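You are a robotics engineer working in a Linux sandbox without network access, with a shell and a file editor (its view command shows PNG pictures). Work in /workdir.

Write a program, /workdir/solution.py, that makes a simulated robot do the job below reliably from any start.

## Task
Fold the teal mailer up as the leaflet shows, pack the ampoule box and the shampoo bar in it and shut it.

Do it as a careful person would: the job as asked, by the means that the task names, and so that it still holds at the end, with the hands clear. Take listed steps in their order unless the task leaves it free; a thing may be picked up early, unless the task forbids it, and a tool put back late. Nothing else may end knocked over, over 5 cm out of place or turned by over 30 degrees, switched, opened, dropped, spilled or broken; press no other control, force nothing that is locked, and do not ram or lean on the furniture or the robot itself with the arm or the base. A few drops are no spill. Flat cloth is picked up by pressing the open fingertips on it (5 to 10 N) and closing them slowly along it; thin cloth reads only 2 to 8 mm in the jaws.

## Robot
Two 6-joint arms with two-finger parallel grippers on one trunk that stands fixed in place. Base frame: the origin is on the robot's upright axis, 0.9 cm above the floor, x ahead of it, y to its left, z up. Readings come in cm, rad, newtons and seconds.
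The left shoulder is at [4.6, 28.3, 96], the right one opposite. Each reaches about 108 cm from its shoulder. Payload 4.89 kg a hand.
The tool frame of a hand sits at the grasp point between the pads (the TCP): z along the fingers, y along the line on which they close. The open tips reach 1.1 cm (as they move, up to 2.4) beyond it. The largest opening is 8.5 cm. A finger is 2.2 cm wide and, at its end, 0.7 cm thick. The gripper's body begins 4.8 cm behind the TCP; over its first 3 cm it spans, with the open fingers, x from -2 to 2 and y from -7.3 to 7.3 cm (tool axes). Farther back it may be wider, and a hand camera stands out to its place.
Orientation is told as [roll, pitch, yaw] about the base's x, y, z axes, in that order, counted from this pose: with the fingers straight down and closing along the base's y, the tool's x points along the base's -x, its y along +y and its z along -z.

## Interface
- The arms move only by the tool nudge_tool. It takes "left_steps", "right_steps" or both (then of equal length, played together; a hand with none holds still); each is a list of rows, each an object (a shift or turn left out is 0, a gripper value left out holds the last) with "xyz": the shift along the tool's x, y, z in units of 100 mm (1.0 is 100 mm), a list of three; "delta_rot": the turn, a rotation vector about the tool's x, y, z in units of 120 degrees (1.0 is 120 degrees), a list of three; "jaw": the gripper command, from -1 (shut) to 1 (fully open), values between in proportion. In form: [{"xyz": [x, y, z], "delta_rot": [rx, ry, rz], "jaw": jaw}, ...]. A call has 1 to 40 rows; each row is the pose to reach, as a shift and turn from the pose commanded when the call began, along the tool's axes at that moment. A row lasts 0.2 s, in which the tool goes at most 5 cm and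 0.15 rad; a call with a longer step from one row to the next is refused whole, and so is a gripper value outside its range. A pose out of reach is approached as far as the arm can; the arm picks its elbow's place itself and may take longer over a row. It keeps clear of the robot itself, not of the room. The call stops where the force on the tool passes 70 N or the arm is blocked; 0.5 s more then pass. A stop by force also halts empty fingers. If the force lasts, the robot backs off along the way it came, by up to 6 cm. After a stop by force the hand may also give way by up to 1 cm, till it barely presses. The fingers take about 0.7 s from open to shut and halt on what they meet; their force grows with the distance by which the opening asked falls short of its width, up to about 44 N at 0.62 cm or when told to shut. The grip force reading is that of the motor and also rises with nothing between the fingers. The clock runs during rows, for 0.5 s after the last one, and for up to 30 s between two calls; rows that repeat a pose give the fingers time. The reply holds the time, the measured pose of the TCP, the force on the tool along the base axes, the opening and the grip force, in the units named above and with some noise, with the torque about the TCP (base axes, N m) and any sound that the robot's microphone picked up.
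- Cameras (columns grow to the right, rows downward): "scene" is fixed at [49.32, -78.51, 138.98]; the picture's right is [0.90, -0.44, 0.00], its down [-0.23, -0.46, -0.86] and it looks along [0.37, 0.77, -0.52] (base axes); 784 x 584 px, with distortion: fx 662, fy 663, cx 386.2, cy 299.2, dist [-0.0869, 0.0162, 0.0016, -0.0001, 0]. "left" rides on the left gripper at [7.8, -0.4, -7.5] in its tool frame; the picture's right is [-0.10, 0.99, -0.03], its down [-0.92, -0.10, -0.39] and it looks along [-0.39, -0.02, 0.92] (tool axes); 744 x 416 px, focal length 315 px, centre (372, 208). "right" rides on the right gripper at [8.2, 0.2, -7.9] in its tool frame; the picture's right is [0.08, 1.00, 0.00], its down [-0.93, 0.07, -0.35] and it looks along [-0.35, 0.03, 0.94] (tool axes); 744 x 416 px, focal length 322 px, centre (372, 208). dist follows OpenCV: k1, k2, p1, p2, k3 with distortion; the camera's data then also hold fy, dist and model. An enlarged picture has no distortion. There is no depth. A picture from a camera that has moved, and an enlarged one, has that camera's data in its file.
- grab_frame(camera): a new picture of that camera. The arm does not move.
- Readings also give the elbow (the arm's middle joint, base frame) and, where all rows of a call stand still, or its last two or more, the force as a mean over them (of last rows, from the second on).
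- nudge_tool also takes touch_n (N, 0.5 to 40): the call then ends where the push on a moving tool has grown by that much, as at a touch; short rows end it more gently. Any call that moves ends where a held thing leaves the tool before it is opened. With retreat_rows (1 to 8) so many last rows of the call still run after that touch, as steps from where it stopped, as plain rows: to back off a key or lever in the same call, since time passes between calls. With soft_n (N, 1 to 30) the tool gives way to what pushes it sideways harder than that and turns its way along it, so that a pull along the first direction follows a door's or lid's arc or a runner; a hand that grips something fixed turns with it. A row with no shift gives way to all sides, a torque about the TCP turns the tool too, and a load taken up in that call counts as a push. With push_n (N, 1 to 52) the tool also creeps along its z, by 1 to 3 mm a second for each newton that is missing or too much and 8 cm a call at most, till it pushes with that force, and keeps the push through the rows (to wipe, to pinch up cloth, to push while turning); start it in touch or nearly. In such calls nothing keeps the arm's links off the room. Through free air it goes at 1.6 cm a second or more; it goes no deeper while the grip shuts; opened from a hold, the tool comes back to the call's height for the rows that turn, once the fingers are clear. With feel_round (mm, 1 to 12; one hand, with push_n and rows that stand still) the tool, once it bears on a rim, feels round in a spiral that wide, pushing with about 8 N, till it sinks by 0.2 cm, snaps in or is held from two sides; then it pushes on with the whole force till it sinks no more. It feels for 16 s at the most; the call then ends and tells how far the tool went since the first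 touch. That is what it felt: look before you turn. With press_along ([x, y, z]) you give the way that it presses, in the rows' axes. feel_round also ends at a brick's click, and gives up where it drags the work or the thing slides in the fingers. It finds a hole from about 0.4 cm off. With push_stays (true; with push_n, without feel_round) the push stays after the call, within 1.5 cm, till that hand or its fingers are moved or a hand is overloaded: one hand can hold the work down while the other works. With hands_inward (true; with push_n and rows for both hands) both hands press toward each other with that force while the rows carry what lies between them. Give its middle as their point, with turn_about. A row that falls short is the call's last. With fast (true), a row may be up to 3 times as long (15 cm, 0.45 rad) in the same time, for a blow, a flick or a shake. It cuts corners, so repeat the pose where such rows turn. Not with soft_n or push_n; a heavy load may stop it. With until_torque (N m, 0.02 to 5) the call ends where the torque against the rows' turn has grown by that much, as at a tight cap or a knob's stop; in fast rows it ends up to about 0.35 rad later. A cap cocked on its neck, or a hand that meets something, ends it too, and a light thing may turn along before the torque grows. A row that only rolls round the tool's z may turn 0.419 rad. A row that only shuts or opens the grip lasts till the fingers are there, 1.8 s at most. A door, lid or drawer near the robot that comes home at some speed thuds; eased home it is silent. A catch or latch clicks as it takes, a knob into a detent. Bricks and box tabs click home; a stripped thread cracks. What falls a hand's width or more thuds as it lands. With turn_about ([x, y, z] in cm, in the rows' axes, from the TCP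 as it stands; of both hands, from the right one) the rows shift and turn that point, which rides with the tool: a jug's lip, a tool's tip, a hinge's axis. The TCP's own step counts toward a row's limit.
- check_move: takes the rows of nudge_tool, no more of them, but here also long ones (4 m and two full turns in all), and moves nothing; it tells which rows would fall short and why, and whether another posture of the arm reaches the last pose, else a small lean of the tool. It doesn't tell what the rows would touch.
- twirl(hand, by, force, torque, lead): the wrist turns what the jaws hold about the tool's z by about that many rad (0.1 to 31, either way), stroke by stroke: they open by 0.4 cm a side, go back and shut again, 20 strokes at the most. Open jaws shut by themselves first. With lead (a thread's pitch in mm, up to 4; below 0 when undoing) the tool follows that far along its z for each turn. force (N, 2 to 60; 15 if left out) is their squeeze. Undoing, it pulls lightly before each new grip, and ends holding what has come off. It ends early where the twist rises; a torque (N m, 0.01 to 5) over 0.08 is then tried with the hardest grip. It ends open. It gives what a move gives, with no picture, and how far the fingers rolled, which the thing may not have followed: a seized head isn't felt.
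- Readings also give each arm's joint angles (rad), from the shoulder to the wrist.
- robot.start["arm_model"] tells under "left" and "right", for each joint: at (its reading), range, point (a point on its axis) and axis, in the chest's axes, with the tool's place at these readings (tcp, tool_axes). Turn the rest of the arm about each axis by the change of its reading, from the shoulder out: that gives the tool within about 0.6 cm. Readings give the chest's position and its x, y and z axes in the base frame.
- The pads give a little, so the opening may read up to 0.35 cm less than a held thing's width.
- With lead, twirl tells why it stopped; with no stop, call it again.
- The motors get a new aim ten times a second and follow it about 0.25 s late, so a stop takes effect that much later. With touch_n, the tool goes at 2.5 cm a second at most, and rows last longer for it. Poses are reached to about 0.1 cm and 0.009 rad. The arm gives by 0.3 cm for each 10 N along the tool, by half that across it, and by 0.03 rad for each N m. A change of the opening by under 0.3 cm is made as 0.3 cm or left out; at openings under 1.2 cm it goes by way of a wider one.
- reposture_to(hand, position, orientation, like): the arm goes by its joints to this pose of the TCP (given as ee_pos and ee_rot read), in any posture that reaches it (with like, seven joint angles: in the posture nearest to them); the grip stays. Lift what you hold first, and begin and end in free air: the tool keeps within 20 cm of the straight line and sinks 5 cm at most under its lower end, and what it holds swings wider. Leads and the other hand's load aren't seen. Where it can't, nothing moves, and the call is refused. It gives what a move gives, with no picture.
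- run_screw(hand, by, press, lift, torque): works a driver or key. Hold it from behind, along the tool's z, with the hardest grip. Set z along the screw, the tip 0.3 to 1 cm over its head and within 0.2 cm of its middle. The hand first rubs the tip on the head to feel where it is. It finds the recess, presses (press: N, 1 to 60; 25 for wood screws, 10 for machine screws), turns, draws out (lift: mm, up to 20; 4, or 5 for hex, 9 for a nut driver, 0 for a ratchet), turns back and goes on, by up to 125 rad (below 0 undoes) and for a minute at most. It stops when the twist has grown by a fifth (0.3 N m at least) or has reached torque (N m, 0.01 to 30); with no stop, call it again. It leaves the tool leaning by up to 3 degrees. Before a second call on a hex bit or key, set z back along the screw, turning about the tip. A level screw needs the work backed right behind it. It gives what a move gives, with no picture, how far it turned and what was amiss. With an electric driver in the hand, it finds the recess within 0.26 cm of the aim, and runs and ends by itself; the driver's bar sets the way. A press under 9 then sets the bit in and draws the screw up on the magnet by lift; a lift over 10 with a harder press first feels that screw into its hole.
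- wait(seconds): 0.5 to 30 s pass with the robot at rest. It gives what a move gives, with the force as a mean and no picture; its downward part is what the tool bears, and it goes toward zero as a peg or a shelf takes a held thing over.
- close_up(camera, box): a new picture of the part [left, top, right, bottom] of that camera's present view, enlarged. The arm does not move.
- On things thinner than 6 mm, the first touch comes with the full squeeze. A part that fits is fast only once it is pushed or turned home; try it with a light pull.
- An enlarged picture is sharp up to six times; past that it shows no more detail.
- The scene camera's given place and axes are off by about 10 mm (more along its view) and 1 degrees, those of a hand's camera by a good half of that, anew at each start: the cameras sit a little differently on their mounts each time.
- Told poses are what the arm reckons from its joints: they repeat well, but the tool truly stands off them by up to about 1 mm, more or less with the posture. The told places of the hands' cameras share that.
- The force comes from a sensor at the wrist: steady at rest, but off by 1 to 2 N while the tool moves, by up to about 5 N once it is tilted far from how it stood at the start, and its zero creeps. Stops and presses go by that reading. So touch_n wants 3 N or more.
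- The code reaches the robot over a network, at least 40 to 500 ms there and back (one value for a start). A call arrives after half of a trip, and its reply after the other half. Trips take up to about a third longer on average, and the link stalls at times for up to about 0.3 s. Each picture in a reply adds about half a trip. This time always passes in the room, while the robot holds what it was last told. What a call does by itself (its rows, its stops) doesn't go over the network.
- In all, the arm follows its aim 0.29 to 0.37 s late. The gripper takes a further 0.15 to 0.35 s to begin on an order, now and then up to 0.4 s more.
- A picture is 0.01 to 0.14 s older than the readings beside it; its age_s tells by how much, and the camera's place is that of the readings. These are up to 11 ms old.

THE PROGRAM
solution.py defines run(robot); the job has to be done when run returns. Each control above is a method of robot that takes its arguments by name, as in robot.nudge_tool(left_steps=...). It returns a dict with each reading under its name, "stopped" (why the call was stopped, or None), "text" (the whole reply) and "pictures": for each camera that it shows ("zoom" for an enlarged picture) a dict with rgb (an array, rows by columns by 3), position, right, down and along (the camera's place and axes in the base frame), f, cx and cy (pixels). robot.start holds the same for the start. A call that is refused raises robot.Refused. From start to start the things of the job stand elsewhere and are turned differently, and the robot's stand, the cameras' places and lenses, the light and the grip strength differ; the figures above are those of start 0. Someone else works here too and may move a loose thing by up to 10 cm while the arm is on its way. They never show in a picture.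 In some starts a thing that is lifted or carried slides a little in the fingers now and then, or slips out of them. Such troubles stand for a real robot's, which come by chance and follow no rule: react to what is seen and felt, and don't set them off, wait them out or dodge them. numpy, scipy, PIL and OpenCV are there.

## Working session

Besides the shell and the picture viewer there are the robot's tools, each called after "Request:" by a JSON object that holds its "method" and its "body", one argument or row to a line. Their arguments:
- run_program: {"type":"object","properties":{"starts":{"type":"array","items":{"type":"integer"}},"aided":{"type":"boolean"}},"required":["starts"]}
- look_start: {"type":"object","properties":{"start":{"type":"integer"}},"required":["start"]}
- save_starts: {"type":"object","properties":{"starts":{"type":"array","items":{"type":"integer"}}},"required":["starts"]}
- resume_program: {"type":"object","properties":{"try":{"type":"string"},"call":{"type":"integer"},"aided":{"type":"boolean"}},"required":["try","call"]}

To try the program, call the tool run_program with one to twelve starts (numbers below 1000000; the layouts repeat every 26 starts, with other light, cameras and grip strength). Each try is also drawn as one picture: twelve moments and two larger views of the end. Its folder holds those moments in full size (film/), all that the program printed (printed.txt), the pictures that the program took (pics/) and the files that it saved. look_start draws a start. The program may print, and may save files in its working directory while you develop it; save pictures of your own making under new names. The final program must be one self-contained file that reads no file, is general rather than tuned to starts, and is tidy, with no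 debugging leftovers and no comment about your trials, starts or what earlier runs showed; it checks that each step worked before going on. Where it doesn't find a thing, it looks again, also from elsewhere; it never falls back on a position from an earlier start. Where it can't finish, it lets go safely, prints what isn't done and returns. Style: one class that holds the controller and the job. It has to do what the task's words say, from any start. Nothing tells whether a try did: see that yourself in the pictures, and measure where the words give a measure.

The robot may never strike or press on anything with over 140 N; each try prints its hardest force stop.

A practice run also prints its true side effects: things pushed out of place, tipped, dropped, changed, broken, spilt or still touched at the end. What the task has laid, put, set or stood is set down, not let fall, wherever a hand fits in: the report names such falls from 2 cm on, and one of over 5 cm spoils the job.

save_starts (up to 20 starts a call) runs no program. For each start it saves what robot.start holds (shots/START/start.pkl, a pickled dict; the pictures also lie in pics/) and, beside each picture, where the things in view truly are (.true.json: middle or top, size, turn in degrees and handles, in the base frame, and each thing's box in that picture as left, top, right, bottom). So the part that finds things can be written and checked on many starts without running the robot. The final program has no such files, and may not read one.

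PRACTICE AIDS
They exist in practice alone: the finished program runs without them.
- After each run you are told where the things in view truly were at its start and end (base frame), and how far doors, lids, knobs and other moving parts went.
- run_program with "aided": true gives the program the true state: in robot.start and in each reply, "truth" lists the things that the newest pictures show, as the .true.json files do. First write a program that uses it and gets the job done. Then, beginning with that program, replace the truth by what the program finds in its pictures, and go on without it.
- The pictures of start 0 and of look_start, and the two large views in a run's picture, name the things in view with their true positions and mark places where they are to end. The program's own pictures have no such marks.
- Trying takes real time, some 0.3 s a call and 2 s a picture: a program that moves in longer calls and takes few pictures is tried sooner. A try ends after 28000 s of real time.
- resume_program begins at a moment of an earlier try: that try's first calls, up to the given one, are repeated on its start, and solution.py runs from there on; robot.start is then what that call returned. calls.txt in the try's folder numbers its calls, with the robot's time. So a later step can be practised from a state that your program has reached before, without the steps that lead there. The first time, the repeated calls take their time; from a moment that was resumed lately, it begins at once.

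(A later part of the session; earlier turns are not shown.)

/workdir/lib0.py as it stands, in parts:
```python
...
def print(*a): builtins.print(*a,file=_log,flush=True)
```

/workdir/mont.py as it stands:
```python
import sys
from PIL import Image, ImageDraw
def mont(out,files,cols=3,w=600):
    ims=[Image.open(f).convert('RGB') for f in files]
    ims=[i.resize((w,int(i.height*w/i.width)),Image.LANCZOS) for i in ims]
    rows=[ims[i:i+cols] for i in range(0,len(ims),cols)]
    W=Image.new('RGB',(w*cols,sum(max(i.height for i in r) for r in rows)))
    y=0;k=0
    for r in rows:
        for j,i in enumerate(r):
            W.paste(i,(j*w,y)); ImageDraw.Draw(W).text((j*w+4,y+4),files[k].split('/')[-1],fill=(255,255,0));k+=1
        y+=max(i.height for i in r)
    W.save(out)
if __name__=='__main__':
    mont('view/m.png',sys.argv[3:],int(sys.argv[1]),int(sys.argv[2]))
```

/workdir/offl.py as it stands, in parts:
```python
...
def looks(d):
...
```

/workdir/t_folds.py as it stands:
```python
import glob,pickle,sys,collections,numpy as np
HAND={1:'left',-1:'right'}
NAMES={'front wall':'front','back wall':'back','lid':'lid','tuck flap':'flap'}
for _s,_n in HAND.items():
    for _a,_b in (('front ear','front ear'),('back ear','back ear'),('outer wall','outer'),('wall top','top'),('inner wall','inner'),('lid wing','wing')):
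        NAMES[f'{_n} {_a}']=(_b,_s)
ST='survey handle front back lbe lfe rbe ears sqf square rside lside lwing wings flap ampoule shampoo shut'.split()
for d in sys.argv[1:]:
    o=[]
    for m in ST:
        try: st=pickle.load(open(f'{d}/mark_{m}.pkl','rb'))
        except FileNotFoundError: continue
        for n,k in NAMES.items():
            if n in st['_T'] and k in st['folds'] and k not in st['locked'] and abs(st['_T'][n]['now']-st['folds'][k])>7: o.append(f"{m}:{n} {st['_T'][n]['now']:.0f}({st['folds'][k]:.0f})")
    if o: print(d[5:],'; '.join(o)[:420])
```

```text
truly, parts that move: teal mailer left outer wall turns from 90 (shut) to 0 (open) degrees: -0 at the start, -0.1 to 90.4 on the way, 89.6 at the end; teal mailer left wall top turns from 90 (shut) to 0 (open) degrees: 0 at the start, 0 to 99.1 on the way, 93.7 at the end; teal mailer left inner wall turns from 90 (shut) to 0 (open) degrees: 0 at the start, 0 to 109.1 on the way, 85.7 at the end; teal mailer left front ear turns from 90 (shut) to 0 (open) degrees: -0 at the start, -24.5 to 155.5 on the way, 89.5 at the end; teal mailer left back ear turns from 90 (shut) to 0 (open) degrees: 0 at the start, -17.5 to 156.8 on the way, 89.5 at the end; teal mailer front wall turns from 90 (shut) to 0 (open) degrees: 0 at the start, 0 to 145.3 on the way, 89.3 at the end; teal mailer back wall turns from 90 (shut) to 0 (open) degrees: -0 at the start, -0 to 144.2 on the way, 91.1 at the end; teal mailer left lid wing turns from 90 (shut) to 0 (open) degrees: 0 at the start, 0 to 162.9 on the way, 94.1 at the end
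The mailer is folded, packed and shut.

start 81: the program ran to its end; ended at 1013 s after 552 calls; force stops 0; side effects: none; picture: runs/068_start81/film.png
truly, at the start (base frame, cm): teal mailer middle [76.9, 15.2, 78.2], turned -66.0 degrees; ampoule box middle [83.9, -15.9, 79.7], turned -163.0 degrees; teal mailer inside top [77.3, 15.4, 78.3], turned -66.0 degrees; shampoo bar middle [71.3, -16.4, 79.8], turned -123.0 degrees; teal mailer left inner wall middle [68.5, 34.0, 78.2], turned to 0.0 degrees (shut 90.0, open 0.0); teal mailer left wall top middle [70.1, 30.4, 78.2], turned to 0.0 degrees (shut 90.0, open 0.0); teal mailer left outer wall middle [71.8, 26.7, 78.2], turned to -0.0 degrees (shut 90.0, open 0.0); teal mailer left back ear middle [81.1, 29.2, 78.2], turned to 0.0 degrees (shut 90.0, open 0.0); teal mailer left front ear middle [63.7, 21.5, 78.2], turned to -0.0 degrees (shut 90.0, open 0.0); teal mailer left lid wing middle [90.1, 32.6, 78.2], turned to 0.0 degrees (shut 90.0, open 0.0); teal mailer back wall middle [85.8, 19.1, 78.2], turned to -0.0 degrees (shut 90.0, open 0.0); teal mailer front wall middle [68.1, 11.3, 78.2], turned to 0.0 degrees (shut 90.0, open 0.0); teal mailer lid middle [94.4, 23.0, 78.2], turned to -0.0 degrees (shut 90.0, open 0.0); kit board middle [79.4, -17.0, 78.4], turned -89.0 degrees; teal mailer right front ear middle [72.8, 1.1, 78.2], turned to -0.0 degrees (shut 90.0, open 0.0); teal mailer tuck flap middle [102.8, 26.7, 78.2], turned to -0.0 degrees (shut 90.0, open 0.0)
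truly, at the end (base frame, cm): teal mailer middle [71.2, 14.7, 78.2], turned -99.0 degrees; ampoule box middle [71.2, 14.5, 79.2], turned -98.0 degrees; teal mailer inside top [71.7, 14.6, 78.3], turned -99.0 degrees; shampoo bar middle [71.2, 14.6, 81.3], turned 82.0 degrees; teal mailer right wall top middle [69.9, 6.3, 85.6], turned to 93.8 degrees (shut 90.0, open 0.0); teal mailer left wall top middle [72.5, 23.1, 85.6], turned to 93.7 degrees (shut 90.0, open 0.0); teal mailer right outer wall middle [69.9, 5.9, 81.9], turned to 89.7 degrees (shut 90.0, open 0.0); teal mailer left outer wall middle [72.5, 23.5, 81.9], turned to 89.7 degrees (shut 90.0, open 0.0); teal mailer left front ear middle [69.2, 23.6, 81.8], turned to 89.5 degrees (shut 90.0, open 0.0); teal mailer right lid wing middle [70.2, 7.1, 82.6], turned to 90.3 degrees (shut 90.0, open 0.0); teal mailer right inner wall middle [70.0, 6.7, 81.9], turned to 85.6 degrees (shut 90.0, open 0.0); teal mailer left lid wing middle [72.5, 22.3, 82.6], turned to 90.2 degrees (shut 90.0, open 0.0); teal mailer left inner wall middle [72.4, 22.8, 81.9], turned to 85.7 degrees (shut 90.0, open 0.0); kit board middle [79.4, -17.0, 78.4], turned -89.0 degrees; teal mailer lid middle [71.2, 14.7, 85.4], turned to 91.2 degrees (shut 90.0, open 0.0); teal mailer front wall middle [65.3, 15.6, 81.9], turned to 89.3 degrees (shut 90.0, open 0.0)
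truly, parts that move: teal mailer left inner wall turns from 90 (shut) to 0 (open) degrees: 0 at the start, 0 to 111.8 on the way, 85.7 at the end; teal mailer left wall top turns from 90 (shut) to 0 (open) degrees: 0 at the start, 0 to 99.3 on the way, 93.7 at the end; teal mailer left outer wall turns from 90 (shut) to 0 (open) degrees: -0 at the start, -0.1 to 90.4 on the way, 89.7 at the end; teal mailer left back ear turns from 90 (shut) to 0 (open) degrees: 0 at the start, -19.2 to 156.5 on the way, 89.5 at the end; teal mailer left front ear turns from 90 (shut) to 0 (open) degrees: -0 at the start, -24.6 to 155.4 on the way, 89.5 at the end; teal mailer left lid wing turns from 90 (shut) to 0 (open) degrees: 0 at the start, 0 to 156.5 on the way, 90.2 at the end; teal mailer back wall turns from 90 (shut) to 0 (open) degrees: -0 at the start, -0 to 145.4 on the way, 91 at the end; teal mailer front wall turns from 90 (shut) to 0 (open) degrees: 0 at the start, 0 to 145.5 on the way, 89.3 at the end
The mailer is folded, packed and shut.

start 82: the program ran to its end; ended at 1175 s after 524 calls; force stops 0; side effects: none; picture: runs/068_start82/film.png
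truly, at the start (base frame, cm): teal mailer middle [74.2, 13.7, 78.0], turned -92.0 degrees; ampoule box middle [93.2, -12.1, 79.6], turned -48.0 degrees; teal mailer inside top [74.6, 13.7, 78.1], turned -92.0 degrees; shampoo bar middle [78.0, -14.4, 79.6], turned -22.0 degrees; teal mailer left front ear middle [66.1, 25.2, 78.0], turned to -0.0 degrees (shut 90.0, open 0.0); teal mailer front wall middle [65.5, 14.1, 78.0], turned to 0.0 degrees (shut 90.0, open 0.0); teal mailer left outer wall middle [74.7, 26.1, 78.0], turned to -0.0 degrees (shut 90.0, open 0.0); teal mailer left wall top middle [74.9, 29.8, 78.0], turned to 0.0 degrees (shut 90.0, open 0.0); teal mailer left inner wall middle [75.0, 33.4, 78.0], turned to 0.0 degrees (shut 90.0, open 0.0); teal mailer right inner wall middle [73.3, -6.1, 78.0], turned to 0.0 degrees (shut 90.0, open 0.0); kit board middle [87.0, -16.7, 78.2], turned -65.0 degrees; teal mailer right wall top middle [73.5, -2.5, 78.0], turned to 0.0 degrees (shut 90.0, open 0.0); teal mailer left back ear middle [83.3, 24.5, 78.0], turned to 0.0 degrees (shut 90.0, open 0.0); teal mailer right front ear middle [65.1, 2.9, 78.0], turned to -0.0 degrees (shut 90.0, open 0.0); teal mailer right outer wall middle [73.7, 1.2, 78.0], turned to -0.0 degrees (shut 90.0, open 0.0); teal mailer back wall middle [82.9, 13.3, 78.0], turned to -0.0 degrees (shut 90.0, open 0.0)
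truly, at the end (base frame, cm): teal mailer middle [73.4, 19.7, 78.0], turned -96.0 degrees; ampoule box middle [73.4, 19.7, 79.1], turned 83.0 degrees; teal mailer inside top [73.8, 19.6, 78.1], turned -96.0 degrees; shampoo bar middle [73.7, 19.6, 81.2], turned -97.0 degrees; teal mailer left wall top middle [74.4, 28.4, 84.6], turned to 93.5 degrees (shut 90.0, open 0.0); teal mailer right wall top middle [72.4, 10.9, 84.6], turned to 93.4 degrees (shut 90.0, open 0.0); teal mailer left outer wall middle [74.5, 28.8, 81.3], turned to 89.6 degrees (shut 90.0, open 0.0); teal mailer right outer wall middle [72.4, 10.6, 81.3], turned to 89.6 degrees (shut 90.0, open 0.0); teal mailer left front ear middle [71.4, 28.8, 81.2], turned to 89.5 degrees (shut 90.0, open 0.0); teal mailer left lid wing middle [74.5, 27.6, 82.0], turned to 91.0 degrees (shut 90.0, open 0.0); teal mailer right lid wing middle [72.7, 11.7, 82.0], turned to 89.1 degrees (shut 90.0, open 0.0); teal mailer left inner wall middle [74.4, 28.1, 81.3], turned to 85.9 degrees (shut 90.0, open 0.0); teal mailer right inner wall middle [72.5, 11.3, 81.3], turned to 86.0 degrees (shut 90.0, open 0.0); teal mailer lid middle [73.5, 19.7, 84.4], turned to 91.3 degrees (shut 90.0, open 0.0); teal mailer front wall middle [68.0, 20.3, 81.3], turned to 89.3 degrees (shut 90.0, open 0.0); teal mailer tuck flap middle [68.3, 20.3, 81.2], turned to 88.3 degrees (shut 90.0, open 0.0)
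truly, parts that move: teal mailer left front ear turns from 90 (shut) to 0 (open) degrees: -0 at the start, -23.8 to 154.9 on the way, 89.5 at the end; teal mailer front wall turns from 90 (shut) to 0 (open) degrees: 0 at the start, 0 to 145 on the way, 89.3 at the end; teal mailer left outer wall turns from 90 (shut) to 0 (open) degrees: -0 at the start, -0.1 to 90.4 on the way, 89.6 at the end; teal mailer left wall top turns from 90 (shut) to 0 (open) degrees: 0 at the start, 0 to 98.8 on the way, 93.5 at the end; teal mailer left inner wall turns from 90 (shut) to 0 (open) degrees: 0 at the start, 0 to 106.8 on the way, 85.9 at the end; teal mailer right inner wall turns from 90 (shut) to 0 (open) degrees: 0 at the start, 0 to 112.3 on the way, 86 at the end; teal mailer right wall top turns from 90 (shut) to 0 (open) degrees: 0 at the start, 0 to 97.1 on the way, 93.4 at the end; teal mailer left back ear turns from 90 (shut) to 0 (open) degrees: 0 at the start, -19.3 to 158.2 on the way, 89.5 at the end
The mailer is folded, packed and shut.

start 83: the program ran to its end; ended at 1244 s after 610 calls; force stops 0; side effects: none; picture: runs/068_start83/film.png
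truly, at the start (base frame, cm): teal mailer middle [70.6, 38.6, 78.7], turned -76.0 degrees; ampoule box middle [92.0, 0.7, 80.3], turned 176.0 degrees; teal mailer inside top [71.1, 38.7, 78.9], turned -76.0 degrees; shampoo bar middle [70.8, 2.2, 80.4], turned -153.0 degrees; teal mailer left front ear middle [58.6, 47.8, 78.8], turned to 0.8 degrees (shut 90.0, open 0.0); teal mailer front wall middle [61.4, 36.3, 78.7], turned to -0.1 degrees (shut 90.0, open 0.0); teal mailer left outer wall middle [67.3, 51.6, 78.7], turned to 0.0 degrees (shut 90.0, open 0.0); teal mailer left wall top middle [66.3, 55.5, 78.7], turned to 0.2 degrees (shut 90.0, open 0.0); teal mailer left inner wall middle [65.3, 59.4, 78.8], turned to 0.2 degrees (shut 90.0, open 0.0); teal mailer right front ear middle [64.5, 24.8, 78.7], turned to -0.1 degrees (shut 90.0, open 0.0); teal mailer left back ear middle [76.8, 52.4, 78.7], turned to 0.4 degrees (shut 90.0, open 0.0); teal mailer back wall middle [79.9, 41.0, 78.7], turned to -0.2 degrees (shut 90.0, open 0.0); teal mailer right outer wall middle [73.9, 25.7, 78.7], turned to -0.1 degrees (shut 90.0, open 0.0); teal mailer right wall top middle [74.9, 21.7, 78.7], turned to 0.1 degrees (shut 90.0, open 0.0); teal mailer right back ear middle [82.6, 29.4, 78.7], turned to 0.0 degrees (shut 90.0, open 0.0); teal mailer right inner wall middle [75.9, 17.8, 78.7], turned to 0.2 degrees (shut 90.0, open 0.0)
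truly, at the end (base frame, cm): teal mailer middle [69.4, 21.0, 78.7], turned -88.0 degrees; ampoule box middle [69.6, 21.0, 79.9], turned -89.0 degrees; teal mailer inside top [69.9, 21.0, 78.9], turned -88.0 degrees; shampoo bar middle [69.6, 20.9, 82.1], turned -88.0 degrees; teal mailer left wall top middle [69.2, 30.4, 86.2], turned to 93.6 degrees (shut 90.0, open 0.0); teal mailer right wall top middle [69.7, 11.7, 86.2], turned to 94.0 degrees (shut 90.0, open 0.0); teal mailer left outer wall middle [69.1, 30.7, 82.5], turned to 89.7 degrees (shut 90.0, open 0.0); teal mailer right outer wall middle [69.7, 11.4, 82.5], turned to 89.7 degrees (shut 90.0, open 0.0); teal mailer left front ear middle [65.9, 30.3, 82.3], turned to 89.5 degrees (shut 90.0, open 0.0); teal mailer left lid wing middle [69.3, 29.5, 83.1], turned to 91.0 degrees (shut 90.0, open 0.0); teal mailer right lid wing middle [69.8, 12.6, 83.1], turned to 91.0 degrees (shut 90.0, open 0.0); teal mailer left inner wall middle [69.2, 30.0, 82.5], turned to 85.8 degrees (shut 90.0, open 0.0); teal mailer right inner wall middle [69.6, 12.1, 82.5], turned to 85.5 degrees (shut 90.0, open 0.0); kit board middle [80.5, 1.7, 78.9], turned -69.0 degrees; teal mailer lid middle [69.4, 21.0, 86.0], turned to 91.2 degrees (shut 90.0, open 0.0); teal mailer front wall middle [63.6, 20.9, 82.4], turned to 89.3 degrees (shut 90.0, open 0.0)
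truly, parts that move: teal mailer left front ear turns from 90 (shut) to 0 (open) degrees: 0.8 at the start, -27.9 to 156.2 on the way, 89.5 at the end; teal mailer front wall turns from 90 (shut) to 0 (open) degrees: -0.1 at the start, -0.1 to 147.1 on the way, 89.3 at the end; teal mailer left outer wall turns from 90 (shut) to 0 (open) degrees: 0 at the start, -0.1 to 90.4 on the way, 89.7 at the end; teal mailer left wall top turns from 90 (shut) to 0 (open) degrees: 0.2 at the start, 0.2 to 98.5 on the way, 93.6 at the end; teal mailer left inner wall turns from 90 (shut) to 0 (open) degrees: 0.2 at the start, 0.1 to 114.4 on the way, 85.8 at the end; teal mailer right front ear turns from 90 (shut) to 0 (open) degrees: -0.1 at the start, -27.9 to 156.9 on the way, 89.9 at the end; teal mailer left back ear turns from 90 (shut) to 0 (open) degrees: 0.4 at the start, -19.5 to 157.7 on the way, 89.5 at the end; teal mailer back wall turns from 90 (shut) to 0 (open) degrees: -0.2 at the start, -0.2 to 145.6 on the way, 91 at the end
The mailer is folded, packed and shut.

start 96: the program ran to its end; ended at 1190 s after 668 calls; force stops 0; side effects: none; picture: runs/068_start96/film.png
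truly, at the start (base frame, cm): teal mailer middle [76.7, 28.2, 78.5], turned -84.0 degrees; ampoule box middle [97.7, -13.6, 79.8], turned -21.0 degrees; teal mailer inside top [77.1, 28.2, 78.6], turned -84.0 degrees; shampoo bar middle [86.4, 1.1, 80.1], turned 69.0 degrees; teal mailer left front ear middle [66.6, 39.0, 78.5], turned to -0.0 degrees (shut 90.0, open 0.0); teal mailer front wall middle [67.8, 27.2, 78.5], turned to 0.0 degrees (shut 90.0, open 0.0); teal mailer left outer wall middle [75.2, 41.1, 78.5], turned to -0.0 degrees (shut 90.0, open 0.0); teal mailer left wall top middle [74.8, 44.6, 78.5], turned to 0.0 degrees (shut 90.0, open 0.0); teal mailer left inner wall middle [74.4, 48.2, 78.5], turned to 0.0 degrees (shut 90.0, open 0.0); teal mailer right front ear middle [69.2, 15.4, 78.5], turned to -0.0 degrees (shut 90.0, open 0.0); teal mailer left back ear middle [84.1, 40.9, 78.5], turned to 0.0 degrees (shut 90.0, open 0.0); teal mailer right outer wall middle [78.1, 15.3, 78.5], turned to -0.0 degrees (shut 90.0, open 0.0); teal mailer back wall middle [85.6, 29.2, 78.5], turned to -0.0 degrees (shut 90.0, open 0.0)
truly, at the end (base frame, cm): teal mailer middle [72.6, 19.6, 78.5], turned -88.0 degrees; ampoule box middle [72.7, 19.7, 79.6], turned 91.0 degrees; teal mailer inside top [73.1, 19.6, 78.6], turned -88.0 degrees; shampoo bar middle [72.6, 19.6, 81.6], turned 92.0 degrees; teal mailer left wall top middle [72.3, 28.9, 85.0], turned to 93.5 degrees (shut 90.0, open 0.0); teal mailer right wall top middle [73.0, 10.2, 85.0], turned to 93.7 degrees (shut 90.0, open 0.0); teal mailer left outer wall middle [72.3, 29.3, 81.8], turned to 89.6 degrees (shut 90.0, open 0.0); teal mailer left front ear middle [69.1, 28.8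, 81.6], turned to 89.5 degrees (shut 90.0, open 0.0); teal mailer right outer wall middle [73.0, 9.8, 81.8], turned to 89.6 degrees (shut 90.0, open 0.0); teal mailer right front ear middle [69.8, 10.1, 81.6], turned to 89.7 degrees (shut 90.0, open 0.0); teal mailer left lid wing middle [72.5, 28.1, 82.4], turned to 90.0 degrees (shut 90.0, open 0.0); teal mailer left inner wall middle [72.3, 28.6, 81.8], turned to 85.9 degrees (shut 90.0, open 0.0); teal mailer right lid wing middle [73.1, 11.0, 82.4], turned to 89.1 degrees (shut 90.0, open 0.0); teal mailer right inner wall middle [73.0, 10.6, 81.8], turned to 85.7 degrees (shut 90.0, open 0.0); teal mailer lid middle [72.6, 19.6, 84.8], turned to 91.1 degrees (shut 90.0, open 0.0); kit board middle [91.1, -6.3, 78.7], turned -75.0 degrees
truly, parts that move: teal mailer left front ear turns from 90 (shut) to 0 (open) degrees: -0 at the start, -19.6 to 156.9 on the way, 89.5 at the end; teal mailer front wall turns from 90 (shut) to 0 (open) degrees: 0 at the start, 0 to 143.5 on the way, 89.2 at the end; teal mailer left outer wall turns from 90 (shut) to 0 (open) degrees: -0 at the start, -0.1 to 90.4 on the way, 89.6 at the end; teal mailer left wall top turns from 90 (shut) to 0 (open) degrees: 0 at the start, 0 to 94.9 on the way, 93.5 at the end; teal mailer left inner wall turns from 90 (shut) to 0 (open) degrees: 0 at the start, 0 to 125.9 on the way, 85.9 at the end; teal mailer right front ear turns from 90 (shut) to 0 (open) degrees: -0 at the start, -19.6 to 156.3 on the way, 89.7 at the end; teal mailer left back ear turns from 90 (shut) to 0 (open) degrees: 0 at the start, -18.8 to 158 on the way, 89.5 at the end; teal mailer right outer wall turns from 90 (shut) to 0 (open) degrees: -0 at the start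, -0.1 to 90.9 on the way, 89.6 at the end
Trying to pack the ampoule box: the right hand was stopped on its way
Trying to pack the ampoule box: the right hand was stopped on its way
The mailer is folded, packed and shut.

start 85: the program ran to its end; ended at 1162 s after 643 calls; force stops 0; side effects: none; picture: runs/068_start85/film.png
truly, at the start (base frame, cm): teal mailer middle [79.1, 30.5, 77.6], turned -61.0 degrees; ampoule box middle [96.6, 6.4, 79.2], turned -110.0 degrees; teal mailer inside top [79.5, 30.7, 77.8], turned -61.0 degrees; shampoo bar middle [84.7, 2.0, 79.3], turned 42.0 degrees; teal mailer left inner wall middle [69.0, 48.8, 77.6], turned to 0.0 degrees (shut 90.0, open 0.0); teal mailer left wall top middle [70.8, 45.4, 77.6], turned to 0.0 degrees (shut 90.0, open 0.0); teal mailer left front ear middle [65.6, 36.4, 77.6], turned to -0.0 degrees (shut 90.0, open 0.0); teal mailer left outer wall middle [72.7, 42.0, 77.6], turned to -0.0 degrees (shut 90.0, open 0.0); teal mailer left back ear middle [81.2, 45.1, 77.6], turned to 0.0 degrees (shut 90.0, open 0.0); teal mailer front wall middle [71.2, 26.1, 77.6], turned to 0.0 degrees (shut 90.0, open 0.0); teal mailer back wall middle [87.1, 34.9, 77.6], turned to -0.0 degrees (shut 90.0, open 0.0); teal mailer left lid wing middle [89.5, 49.0, 77.6], turned to 0.0 degrees (shut 90.0, open 0.0); teal mailer lid middle [94.9, 39.2, 77.6], turned to -0.0 degrees (shut 90.0, open 0.0); teal mailer right front ear middle [77.0, 15.8, 77.6], turned to -0.0 degrees (shut 90.0, open 0.0); teal mailer right outer wall middle [85.6, 18.9, 77.6], turned to -0.0 degrees (shut 90.0, open 0.0); teal mailer right back ear middle [92.7, 24.5, 77.6], turned to 0.0 degrees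 (shut 90.0, open 0.0)
truly, at the end (base frame, cm): teal mailer middle [73.8, 18.0, 77.6], turned -84.0 degrees; ampoule box middle [73.9, 17.9, 78.7], turned 95.0 degrees; teal mailer inside top [74.2, 18.0, 77.8], turned -84.0 degrees; shampoo bar middle [73.9, 17.9, 80.6], turned 97.0 degrees; teal mailer left wall top middle [72.8, 27.3, 84.7], turned to 93.7 degrees (shut 90.0, open 0.0); teal mailer right wall top middle [74.7, 8.7, 84.7], turned to 93.7 degrees (shut 90.0, open 0.0); teal mailer left outer wall middle [72.8, 27.6, 81.2], turned to 89.6 degrees (shut 90.0, open 0.0); teal mailer left front ear middle [69.7, 26.9, 81.1], turned to 89.5 degrees (shut 90.0, open 0.0); teal mailer right outer wall middle [74.8, 8.4, 81.2], turned to 89.6 degrees (shut 90.0, open 0.0); teal mailer right front ear middle [71.6, 8.4, 81.1], turned to 89.6 degrees (shut 90.0, open 0.0); teal mailer left lid wing middle [73.1, 26.5, 81.9], turned to 90.6 degrees (shut 90.0, open 0.0); teal mailer left inner wall middle [72.9, 26.9, 81.2], turned to 85.7 degrees (shut 90.0, open 0.0); teal mailer right lid wing middle [74.8, 9.6, 81.9], turned to 91.4 degrees (shut 90.0, open 0.0); teal mailer right inner wall middle [74.7, 9.1, 81.2], turned to 85.7 degrees (shut 90.0, open 0.0); kit board middle [90.1, -1.6, 77.9], turned -68.0 degrees; teal mailer lid middle [73.8, 18.0, 84.5], turned to 91.3 degrees (shut 90.0, open 0.0)
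truly, parts that move: teal mailer left inner wall turns from 90 (shut) to 0 (open) degrees: 0 at the start, 0 to 110.3 on the way, 85.7 at the end; teal mailer left wall top turns from 90 (shut) to 0 (open) degrees: 0 at the start, 0 to 99.3 on the way, 93.7 at the end; teal mailer left front ear turns from 90 (shut) to 0 (open) degrees: -0 at the start, -23.9 to 156.1 on the way, 89.5 at the end; teal mailer left outer wall turns from 90 (shut) to 0 (open) degrees: -0 at the start, -0.1 to 90.4 on the way, 89.6 at the end; teal mailer left back ear turns from 90 (shut) to 0 (open) degrees: 0 at the start, -19 to 157.6 on the way, 89.5 at the end; teal mailer front wall turns from 90 (shut) to 0 (open) degrees: 0 at the start, 0 to 145.2 on the way, 89.3 at the end; teal mailer back wall turns from 90 (shut) to 0 (open) degrees: -0 at the start, -0 to 144.9 on the way, 91.1 at the end; teal mailer left lid wing turns from 90 (shut) to 0 (open) degrees: 0 at the start, 0 to 157.4 on the way, 90.6 at the end
The mailer is folded, packed and shut.

start 88: the program ran to its end; ended at 1205 s after 601 calls; force stops 0; side effects: none; picture: runs/068_start88/film.png
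truly, at the start (base frame, cm): teal mailer middle [77.3, 39.5, 77.5], turned -74.0 degrees; ampoule box middle [96.1, 12.4, 79.1], turned -130.0 degrees; teal mailer inside top [77.7, 39.6, 77.6], turned -74.0 degrees; shampoo bar middle [86.0, 0.4, 79.2], turned 9.0 degrees; teal mailer left front ear middle [65.8, 49.1, 77.5], turned to -0.0 degrees (shut 90.0, open 0.0); teal mailer left wall top middle [72.7, 56.1, 77.5], turned to 0.0 degrees (shut 90.0, open 0.0); teal mailer left inner wall middle [71.8, 59.5, 77.5], turned to 0.0 degrees (shut 90.0, open 0.0); teal mailer left outer wall middle [73.7, 52.6, 77.5], turned to -0.0 degrees (shut 90.0, open 0.0); teal mailer front wall middle [69.0, 37.2, 77.5], turned to 0.0 degrees (shut 90.0, open 0.0); teal mailer left back ear middle [82.2, 53.6, 77.5], turned to 0.0 degrees (shut 90.0, open 0.0); teal mailer back wall middle [85.7, 41.9, 77.5], turned to -0.0 degrees (shut 90.0, open 0.0); teal mailer right front ear middle [72.4, 25.4, 77.5], turned to -0.0 degrees (shut 90.0, open 0.0)
truly, at the end (base frame, cm): teal mailer middle [79.4, 29.7, 77.5], turned -106.0 degrees; ampoule box middle [79.5, 29.8, 78.6], turned 73.0 degrees; teal mailer inside top [79.8, 29.6, 77.6], turned -106.0 degrees; shampoo bar middle [79.7, 29.8, 80.7], turned -107.0 degrees; teal mailer left wall top middle [82.2, 39.2, 84.0], turned to 93.5 degrees (shut 90.0, open 0.0); teal mailer right wall top middle [76.6, 20.2, 84.0], turned to 93.0 degrees (shut 90.0, open 0.0); teal mailer left outer wall middle [82.3, 39.5, 80.8], turned to 89.6 degrees (shut 90.0, open 0.0); teal mailer left front ear middle [79.3, 40.0, 80.7], turned to 89.5 degrees (shut 90.0, open 0.0); teal mailer right outer wall middle [76.5, 19.9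, 80.8], turned to 89.6 degrees (shut 90.0, open 0.0); teal mailer right front ear middle [73.7, 21.1, 80.7], turned to 89.5 degrees (shut 90.0, open 0.0); teal mailer left inner wall middle [82.1, 38.8, 80.8], turned to 85.9 degrees (shut 90.0, open 0.0); teal mailer left lid wing middle [82.1, 38.2, 81.4], turned to 93.5 degrees (shut 90.0, open 0.0); teal mailer right lid wing middle [77.0, 20.9, 81.4], turned to 89.1 degrees (shut 90.0, open 0.0); teal mailer right inner wall middle [76.7, 20.5, 80.8], turned to 86.3 degrees (shut 90.0, open 0.0); kit board middle [89.4, 7.2, 77.7], turned -79.0 degrees; teal mailer lid middle [79.4, 29.7, 83.8], turned to 91.2 degrees (shut 90.0, open 0.0)
truly, parts that move: teal mailer left front ear turns from 90 (shut) to 0 (open) degrees: -0 at the start, -26.9 to 154.2 on the way, 89.5 at the end; teal mailer left wall top turns from 90 (shut) to 0 (open) degrees: 0 at the start, 0 to 94.9 on the way, 93.5 at the end; teal mailer left inner wall turns from 90 (shut) to 0 (open) degrees: 0 at the start, 0 to 125 on the way, 85.9 at the end; teal mailer left outer wall turns from 90 (shut) to 0 (open) degrees: -0 at the start, -0.1 to 90.4 on the way, 89.6 at the end; teal mailer front wall turns from 90 (shut) to 0 (open) degrees: 0 at the start, 0 to 146.2 on the way, 89.2 at the end; teal mailer left back ear turns from 90 (shut) to 0 (open) degrees: 0 at the start, -19 to 157.3 on the way, 89.5 at the end; teal mailer back wall turns from 90 (shut) to 0 (open) degrees: -0 at the start, -0 to 145.2 on the way, 91.1 at the end; teal mailer right front ear turns from 90 (shut) to 0 (open) degrees: -0 at the start, -26.9 to 156.5 on the way, 89.5 at the end
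The mailer is folded, packed and shut.

start 103: the program ran to its end; ended at 1180 s after 618 calls; force stops 0; side effects: none; picture: runs/068_start103/film.png
truly, at the start (base frame, cm): teal mailer middle [77.8, 43.6, 78.9], turned -66.0 degrees; ampoule box middle [93.5, 13.4, 80.6], turned -73.0 degrees; teal mailer inside top [78.2, 43.8, 79.1], turned -66.0 degrees; shampoo bar middle [81.5, 4.3, 80.7], turned 148.0 degrees; teal mailer left front ear middle [64.7, 51.1, 78.9], turned to -0.0 degrees (shut 90.0, open 0.0); teal mailer front wall middle [69.5, 40.0, 78.9], turned to 0.0 degrees (shut 90.0, open 0.0); teal mailer left outer wall middle [72.5, 55.6, 78.9], turned to -0.0 degrees (shut 90.0, open 0.0); teal mailer left wall top middle [71.0, 58.8, 78.9], turned to 0.0 degrees (shut 90.0, open 0.0); teal mailer left inner wall middle [69.6, 62.0, 78.9], turned to 0.0 degrees (shut 90.0, open 0.0); teal mailer right front ear middle [74.6, 28.9, 78.9], turned to -0.0 degrees (shut 90.0, open 0.0)
truly, at the end (base frame, cm): teal mailer middle [76.3, 30.8, 78.9], turned -101.0 degrees; ampoule box middle [76.5, 30.7, 80.1], turned 79.0 degrees; teal mailer inside top [76.8, 30.7, 79.1], turned -101.0 degrees; shampoo bar middle [76.6, 30.6, 82.4], turned 79.0 degrees; teal mailer left wall top middle [78.2, 40.2, 85.2], turned to 91.9 degrees (shut 90.0, open 0.0); teal mailer right wall top middle [74.5, 21.3, 85.2], turned to 93.1 degrees (shut 90.0, open 0.0); teal mailer left outer wall middle [78.2, 40.6, 82.1], turned to 89.6 degrees (shut 90.0, open 0.0); teal mailer left front ear middle [74.9, 40.9, 82.0], turned to 89.5 degrees (shut 90.0, open 0.0); teal mailer right outer wall middle [74.4, 21.0, 82.1],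 turned to 89.6 degrees (shut 90.0, open 0.0); teal mailer right front ear middle [71.2, 22.0, 82.0], turned to 89.8 degrees (shut 90.0, open 0.0); teal mailer left lid wing middle [78.2, 39.4, 82.7], turned to 89.1 degrees (shut 90.0, open 0.0); teal mailer left inner wall middle [78.1, 39.8, 82.1], turned to 87.5 degrees (shut 90.0, open 0.0); teal mailer right lid wing middle [74.8, 22.1, 82.7], turned to 89.1 degrees (shut 90.0, open 0.0); teal mailer right inner wall middle [74.5, 21.7, 82.1], turned to 86.2 degrees (shut 90.0, open 0.0); kit board middle [85.0, 9.8, 79.1], turned -60.0 degrees; teal mailer lid middle [76.3, 30.8, 85.0], turned to 91.1 degrees (shut 90.0, open 0.0)
truly, parts that move: teal mailer left front ear turns from 90 (shut) to 0 (open) degrees: -0 at the start, -22.9 to 156.7 on the way, 89.5 at the end; teal mailer front wall turns from 90 (shut) to 0 (open) degrees: 0 at the start, 0 to 144.6 on the way, 89.2 at the end; teal mailer left outer wall turns from 90 (shut) to 0 (open) degrees: -0 at the start, -0.1 to 90.5 on the way, 89.6 at the end; teal mailer left wall top turns from 90 (shut) to 0 (open) degrees: 0 at the start, 0 to 98.8 on the way, 91.9 at the end; teal mailer left inner wall turns from 90 (shut) to 0 (open) degrees: 0 at the start, 0 to 107.6 on the way, 87.5 at the end; teal mailer right front ear turns from 90 (shut) to 0 (open) degrees: -0 at the start, -22.9 to 157.1 on the way, 89.8 at the end; teal mailer back wall turns from 90 (shut) to 0 (open) degrees: -0 at the start, -0.1 to 145.2 on the way, 91.1 at the end; teal mailer right outer wall turns from 90 (shut) to 0 (open) degrees: -0 at the start, -0.1 to 91.1 on the way, 89.6 at the end
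The mailer is folded, packed and shut.
```

```bash
cd /workdir; for d in runs/068_*; do grep -E "NOT YET|TROUBLE|NOTE" $d/log.txt | grep -v "heard: click" | cut -c1-170 | sed "s/^/$(basename $d | cut -c10-) /"; done | head -c 4000; python3 t_folds.py runs/068_* | cut -c1-200; grep -E "measured|gripped|down|before" runs/068_start96/log.txt | cut -c1-135 | head -14
```

```text
80 441 #94 == NOT YET fold and lock the right side wall L[-7,0,34]o0.0 | e(0.06,-0.08,-0.01,0.2)
85 950 #183 == NOT YET pack the ampoule box  | e(0.15,-0.01,0.03,-0.3)
96 668 #112 == NOT YET fold and lock the left side wall R[-2,-2,34]o0.0 | e(0.00,-0.08,-0.01,0.3)
96   NOTE 975.6 ['stopped in row 1 (right hand): the held thing left the tool; the commanded pose is now the measured one']
96 976 #173 == TROUBLE pack the ampoule box: the right hand was stopped on its way move<pick_up<fetch<pack  | e(-0.10,-0.18,-0.01,-0.4)
96   NOTE 1002.4 ['stopped in row 1 (right hand): the held thing left the tool; the commanded pose is now the measured one']
96 1002 #185 == TROUBLE pack the ampoule box: the right hand was stopped on its way move<pick_up<fetch<pack  | e(-0.10,-0.18,-0.01,-0.3)
96   NOTE 1017.2 ['heard: thud']
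068_start103 back:right back ear 0(-9); wings:right lid wing 88(99)
068_start78 shut:right lid wing 93(101)
068_start79 rbe:right back ear 92(82)
068_start81 rbe:right back ear 93(81); wings:right lid wing 90(98)
068_start83 lbe:left back ear 93(84); lwing:left lid wing 91(103); wings:left lid wing 91(103); flap:left lid wing 91(103); ampoule:left lid wing 91(103); shampoo:left lid wing 91(103); shut:tuck flap
068_start85 back:right back ear 0(-8); lfe:left front ear 91(99)
068_start88 back:right back ear 0(-8); wings:right lid wing 88(96)
937 #165 measured sh0.99 [11.57  4.41  1.96] true[11.8, 4.5, 1.9] off[ 0.15  0.05 -0.19] yaw-0.3 tilt6(4) inbox[ 31.  -35.4   1.3]  | e
968 #172 before sh1.00 [11.57  4.41  1.96] true[11.8, 4.5, 1.9] off[ 0.18 -0.03 -0.18] yaw0.1 tilt6(4) inbox[ 24.3 -33.6   1.3]  | e(-0
975 #172 gripped 4.37 34  | e(-0.10,-0.18,-0.01,-0.4)
  NOTE 975.6 ['stopped in row 1 (right hand): the held thing left the tool; the commanded pose is now the measured one']
990 #183 measured sh1.00 [11.57  4.33  1.96] true[11.8, 4.5, 1.9] off[-0.16 -0.06 -0.09] yaw-0.4 tilt7(5) inbox[ 23.6 -33.5   1.4]  | e
995 #184 before sh1.00 [11.57  4.33  1.96] true[11.8, 4.5, 1.9] off[-0.16  0.03 -0.09] yaw0.0 tilt7(5) inbox[ 23.6 -33.5   1.4]  | e(-0
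1002 #184 gripped 4.32 35  | e(-0.10,-0.18,-0.01,-0.3)
  NOTE 1002.4 ['stopped in row 1 (right hand): the held thing left the tool; the commanded pose is now the measured one']
1020 #201 measured sh0.01 [11.35  1.99  4.15] true[11.8, 4.5, 1.9] off[-1.01 -9.29 -1.91] yaw-87.5 tilt0(0) inbox[ -3.  -19.6   0.8]  |
1028 #208 measured sh1.00 [11.74  4.31  1.99] true[11.8, 4.5, 1.9] off[ 0.06 -0.13 -0.09] yaw-0.5 tilt0(0) inbox[ -3.  -19.6   0.8]  | 
1033 #209 before sh1.00 [11.74  4.31  1.99] true[11.8, 4.5, 1.9] off[ 0.18 -0.06 -0.09] yaw-0.4 tilt0(0) inbox[ -3.  -19.6   0.8]  | e(
1041 #209 gripped 4.32 23  | e(-0.12,-0.20,-0.01,-0.4)
1055 #212 down sh0.00 [11.74  4.31  1.99] true[11.8, 4.5, 1.9] off[ 0.17 -0.07  0.12] yaw0.3 tilt7(9) inbox[0.3 0.3 1.8]  | e(-0.11,-0.
1068 #219 measured sh0.90 [11.65  4.26  1.99] true[11.8, 4.5, 1.9] off[0.02 0.02 0.07] yaw-0.0 tilt0(1) inbox[0.2 0.2 1.1]  | e(-0.09,-
```

```bash
cd /workdir && awk '$1>=936 && $1<=1021 || /NOTE (9[7-9]|10[01])/' runs/068_start96/log.txt | grep -v " sight " | cut -c1-150 | head -30; awk '$2>=967 && $2<=1018 && $4!="grab_frame" && $4!="close_up"' runs/068_start96/calls.txt | tr '\n' ';' | sed 's/ s nudge_tool//g'; cat lk.py | head -20
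```

```text
937 #165 measured sh0.99 [11.57  4.41  1.96] true[11.8, 4.5, 1.9] off[ 0.15  0.05 -0.19] yaw-0.3 tilt6(4) inbox[ 31.  -35.4   1.3]  | e(-0.01,-0.20,-0
937 #165 grip -38 [-1, -1, 0, 10]  | e(-0.01,-0.20,-0.01,-0.0)
937 #165 grip 8 [1, -1, 0, 40]  | e(-0.01,-0.20,-0.01,-0.0)
937 #165 carry -4 -8 15  | e(-0.01,-0.20,-0.01,-0.0)
946 #168 look 0.89 0.50 0.00  | e(0.05,-0.13,-0.01,-0.1) lid=-32(-28)
960 #171 look 0.86 0.63 0.00  | e(-0.10,-0.18,-0.01,-0.4) Rw=88(87)
968 #172 before sh1.00 [11.57  4.41  1.96] true[11.8, 4.5, 1.9] off[ 0.18 -0.03 -0.18] yaw0.1 tilt6(4) inbox[ 24.3 -33.6   1.3]  | e(-0.10,-0.18,-0.01
975 #172 gripped 4.37 34  | e(-0.10,-0.18,-0.01,-0.4)
  NOTE 975.6 ['stopped in row 1 (right hand): the held thing left the tool; the commanded pose is now the measured one']
976 #173 == TROUBLE pack the ampoule box: the right hand was stopped on its way move<pick_up<fetch<pack  | e(-0.10,-0.18,-0.01,-0.4)
982 #176 look 0.89 0.68 0.00  | e(-0.10,-0.18,-0.01,-0.3)
990 #183 measured sh1.00 [11.57  4.33  1.96] true[11.8, 4.5, 1.9] off[-0.16 -0.06 -0.09] yaw-0.4 tilt7(5) inbox[ 23.6 -33.5   1.4]  | e(-0.10,-0.18,-0
990 #183 grip -41 [-1, 1, 0, 10]  | e(-0.10,-0.18,-0.01,-0.3)
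990 #183 grip 5 [1, 1, 0, 40]  | e(-0.10,-0.18,-0.01,-0.3)
995 #184 before sh1.00 [11.57  4.33  1.96] true[11.8, 4.5, 1.9] off[-0.16  0.03 -0.09] yaw0.0 tilt7(5) inbox[ 23.6 -33.5   1.4]  | e(-0.10,-0.18,-0.01
1002 #184 gripped 4.32 35  | e(-0.10,-0.18,-0.01,-0.3)
  NOTE 1002.4 ['stopped in row 1 (right hand): the held thing left the tool; the commanded pose is now the measured one']
1002 #185 == TROUBLE pack the ampoule box: the right hand was stopped on its way move<pick_up<fetch<pack  | e(-0.10,-0.18,-0.01,-0.3)
1009 #188 look 0.74 0.32 0.00  | e(-0.12,-0.20,-0.01,-0.4)
1009 #188 look 0.70 0.32 0.00  | e(-0.11,-0.19,-0.01,-0.3) Lw=90(94) Rw=88(86)
  NOTE 1017.2 ['heard: thud']
1020 #201 measured sh0.01 [11.35  1.99  4.15] true[11.8, 4.5, 1.9] off[-1.01 -9.29 -1.91] yaw-87.5 tilt0(0) inbox[ -3.  -19.6   0.8]  | e(-0.12,-0.20,
504 967.5;506 971.8;507 973.3;508 974.8;509 975.6;511 977.2;512 982.1;519 988.1;522 990.4;525 994.9;527 999.0;528 1000.2;529 1001.8;530 1002.4;532 1004.1;533 1009.0;546 1017.2;"""python3 lk.py dir time : draw the look at about that time with the state that followed"""
from offl import *
import sys
j,L=replay(sys.argv[1]); t=float(sys.argv[2])
i=min(range(len(L)-2),key=lambda i:abs(L[i]['reading']['time']-t)+99*(L[i]['camera']!='scene' or L[i].get('zoom',0)))
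setstate(j,L[i]['state']); views=[asview(j,l) for l in L[i:i+3]]
if len(sys.argv)>3: exec(sys.argv[3])
else:
    if i+3<len(L): setstate(j,L[i+3]['state'])
    print(j.refine(views,reaches=(.3,)))
print(L[i]['reading']['time'],{k:round(v) for k,v in j.folds.items() if k not in j.locked})
ims=[]
for v in views:
    im=(255*(v.rgb/255)**.7).astype(np.uint8); im[v.hidden>0,0]=110; im=cv2.resize(im[...,::-1],None,fx=3,fy=3)
    po=panel_poses(j.panels,j.base,j.folds); P=[]
    for n,p in j.panels.items():
        q=ahead_of(v,apply(po[n],p[3]))
        if len(q): P.append(project(v,q)*3+1); cv2.polylines(im,[np.int32(P[-1]*16)],True,(0,255,255),1,cv2.LINE_AA,4)
    for m in getattr(j,'matches',[]):
        if m.view is v:
```

```bash
cd /workdir && python3 - <<'E'
from offl import *
L=looks('runs/068_start96')
for l in L:
    r=l['reading']
    if 975<r['time']<1018 and (l['camera']=='right' and not l['zoom'] or l['zoom'] and r['time'] in(975.6,1002.4)): print(l['path'][-14:],r['time'],r['right_opening'],r['right_grasp_force'],r['right_force'],r['right_ee_pos'],{k:v for k,v in l['T'].get('ampoule box',{}).items() if k in('centre','tilt')})
E
P=runs/068_start96/pics; python3 mont.py 3 480 $P/510_zoom.png $P/531_zoom.png $P/536_right.png; grep -h "gripped" runs/06[348]*/log.txt | awk '{print $5}' | sort -n | tr '\n' ' '; echo; grep -h -B1 "left the tool" runs/0[56]*/log.txt | grep -v "^--" | cut -c1-75 | head -40
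```

```text
s/544_zoom.png 975.6 4.45 1.7 [0.2, 0.0, 0.5] [94.58, -12.39, 83.04] {'centre': [97.8, -13.5, 79.9], 'tilt': 6}
/549_right.png 982.1 4.39 0.1 [0.7, -0.7, 0.0] [70.08, -4.51, 95.01] {'centre': [97.0, -13.5, 79.9], 'tilt': 7}
/554_right.png 988.1 8.53 0.1 [0.3, -1.5, 0.2] [91.48, -21.72, 96.36] {'centre': [97.0, -13.5, 79.9], 'tilt': 7}
/557_right.png 990.4 8.53 0.0 [0.6, -1.2, -0.7] [87.63, -9.39, 96.33] {'centre': [97.0, -13.5, 79.9], 'tilt': 7}
/560_right.png 994.9 6.32 0.1 [0.0, -0.6, 0.5] [92.8, -12.47, 88.09] {'centre': [97.0, -13.5, 79.9], 'tilt': 7}
s/565_zoom.png 1002.4 4.39 2.7 [0.6, -0.8, -0.9] [93.65, -12.38, 82.88] {'centre': [97.0, -13.5, 80.1], 'tilt': 7}
/570_right.png 1009.0 4.39 2.2 [1.2, -1.8, -1.1] [70.12, -4.49, 95.03] {'centre': [70.0, -0.4, 93.2], 'tilt': 10}
/575_right.png 1009.0 4.39 2.2 [1.2, -1.8, -1.1] [70.12, -4.49, 95.03] {'centre': [70.0, -0.4, 93.2], 'tilt': 10}
/581_right.png 1017.2 8.53 0.0 [0.8, -1.0, 0.0] [69.85, 1.12, 109.69] {'centre': [69.9, -0.4, 79.3], 'tilt': 0}
10 10 10 10 11 11 11 11 11 11 12 12 12 12 12 12 12 12 13 13 13 13 13 14 14 14 14 14 14 15 15 15 16 16 16 16 16 16 17 17 17 17 17 17 17 17 17 18 18 18 18 18 19 19 19 20 20 20 20 21 23 32 34 35 
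1103 #240 gripped 4.43 18  | e(0.15,0.10,0.10,0.4)
  NOTE 1105.3 ['stopped in row 9 (right hand): the held thing left the tool
896 #197 gripped 4.36 16  | e(0.07,-0.06,-0.03,0.2)
  NOTE 902.3 ['heard: thud', 'stopped in row 4 (right hand): the held thing
832 #9 gripped 3.84 17  | e(-0.03,0.03,0.04,-0.7)
  NOTE 833.5 ['stopped in row 7 (right hand): the held thing left the tool;
992 #146 gripped 3.85 16  | e(0.24,-0.04,0.03,-0.3)
  NOTE 993.6 ['stopped in row 6 (right hand): the held thing left the tool;
1131 #175 gripped 4.60 16  | e(0.00,0.10,0.14,-0.3)
  NOTE 1136.3 ['stopped in row 10 (right hand): the held thing left the too
902 #169 gripped 4.48 32  | e(0.07,-0.13,0.00,0.3)
  NOTE 903.4 ['stopped in row 3 (right hand): the held thing left the tool;
1077 #206 gripped 4.37 19  | e(-0.07,0.08,0.06,0.1)
  NOTE 1079.0 ['stopped in row 5 (left hand): the held thing left the tool;
975 #172 gripped 4.37 34  | e(-0.10,-0.18,-0.01,-0.4)
  NOTE 975.6 ['stopped in row 1 (right hand): the held thing left the tool;
1002 #184 gripped 4.32 35  | e(-0.10,-0.18,-0.01,-0.3)
  NOTE 1002.4 ['stopped in row 1 (right hand): the held thing left the toolTraceback (most recent call last):
  File "/workdir/mont.py", line 15, in <module>
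    mont('view/m.png',sys.argv[3:],int(sys.argv[1]),int(sys.argv[2]))
    ~~~~^^^^^^^^^^^^^^^^^^^^^^^^^^^^^^^^^^^^^^^^^^^^^^^^^^^^^^^^^^^^^
  File "/workdir/mont.py", line 4, in mont
    ims=[Image.open(f).convert('RGB') for f in files]
         ~~~~~~~~~~^^^
    fp = builtins.open(filename, "rb")
FileNotFoundError: [Errno 2] No such file or directory: 'runs/068_start96/pics/510_zoom.png'
```

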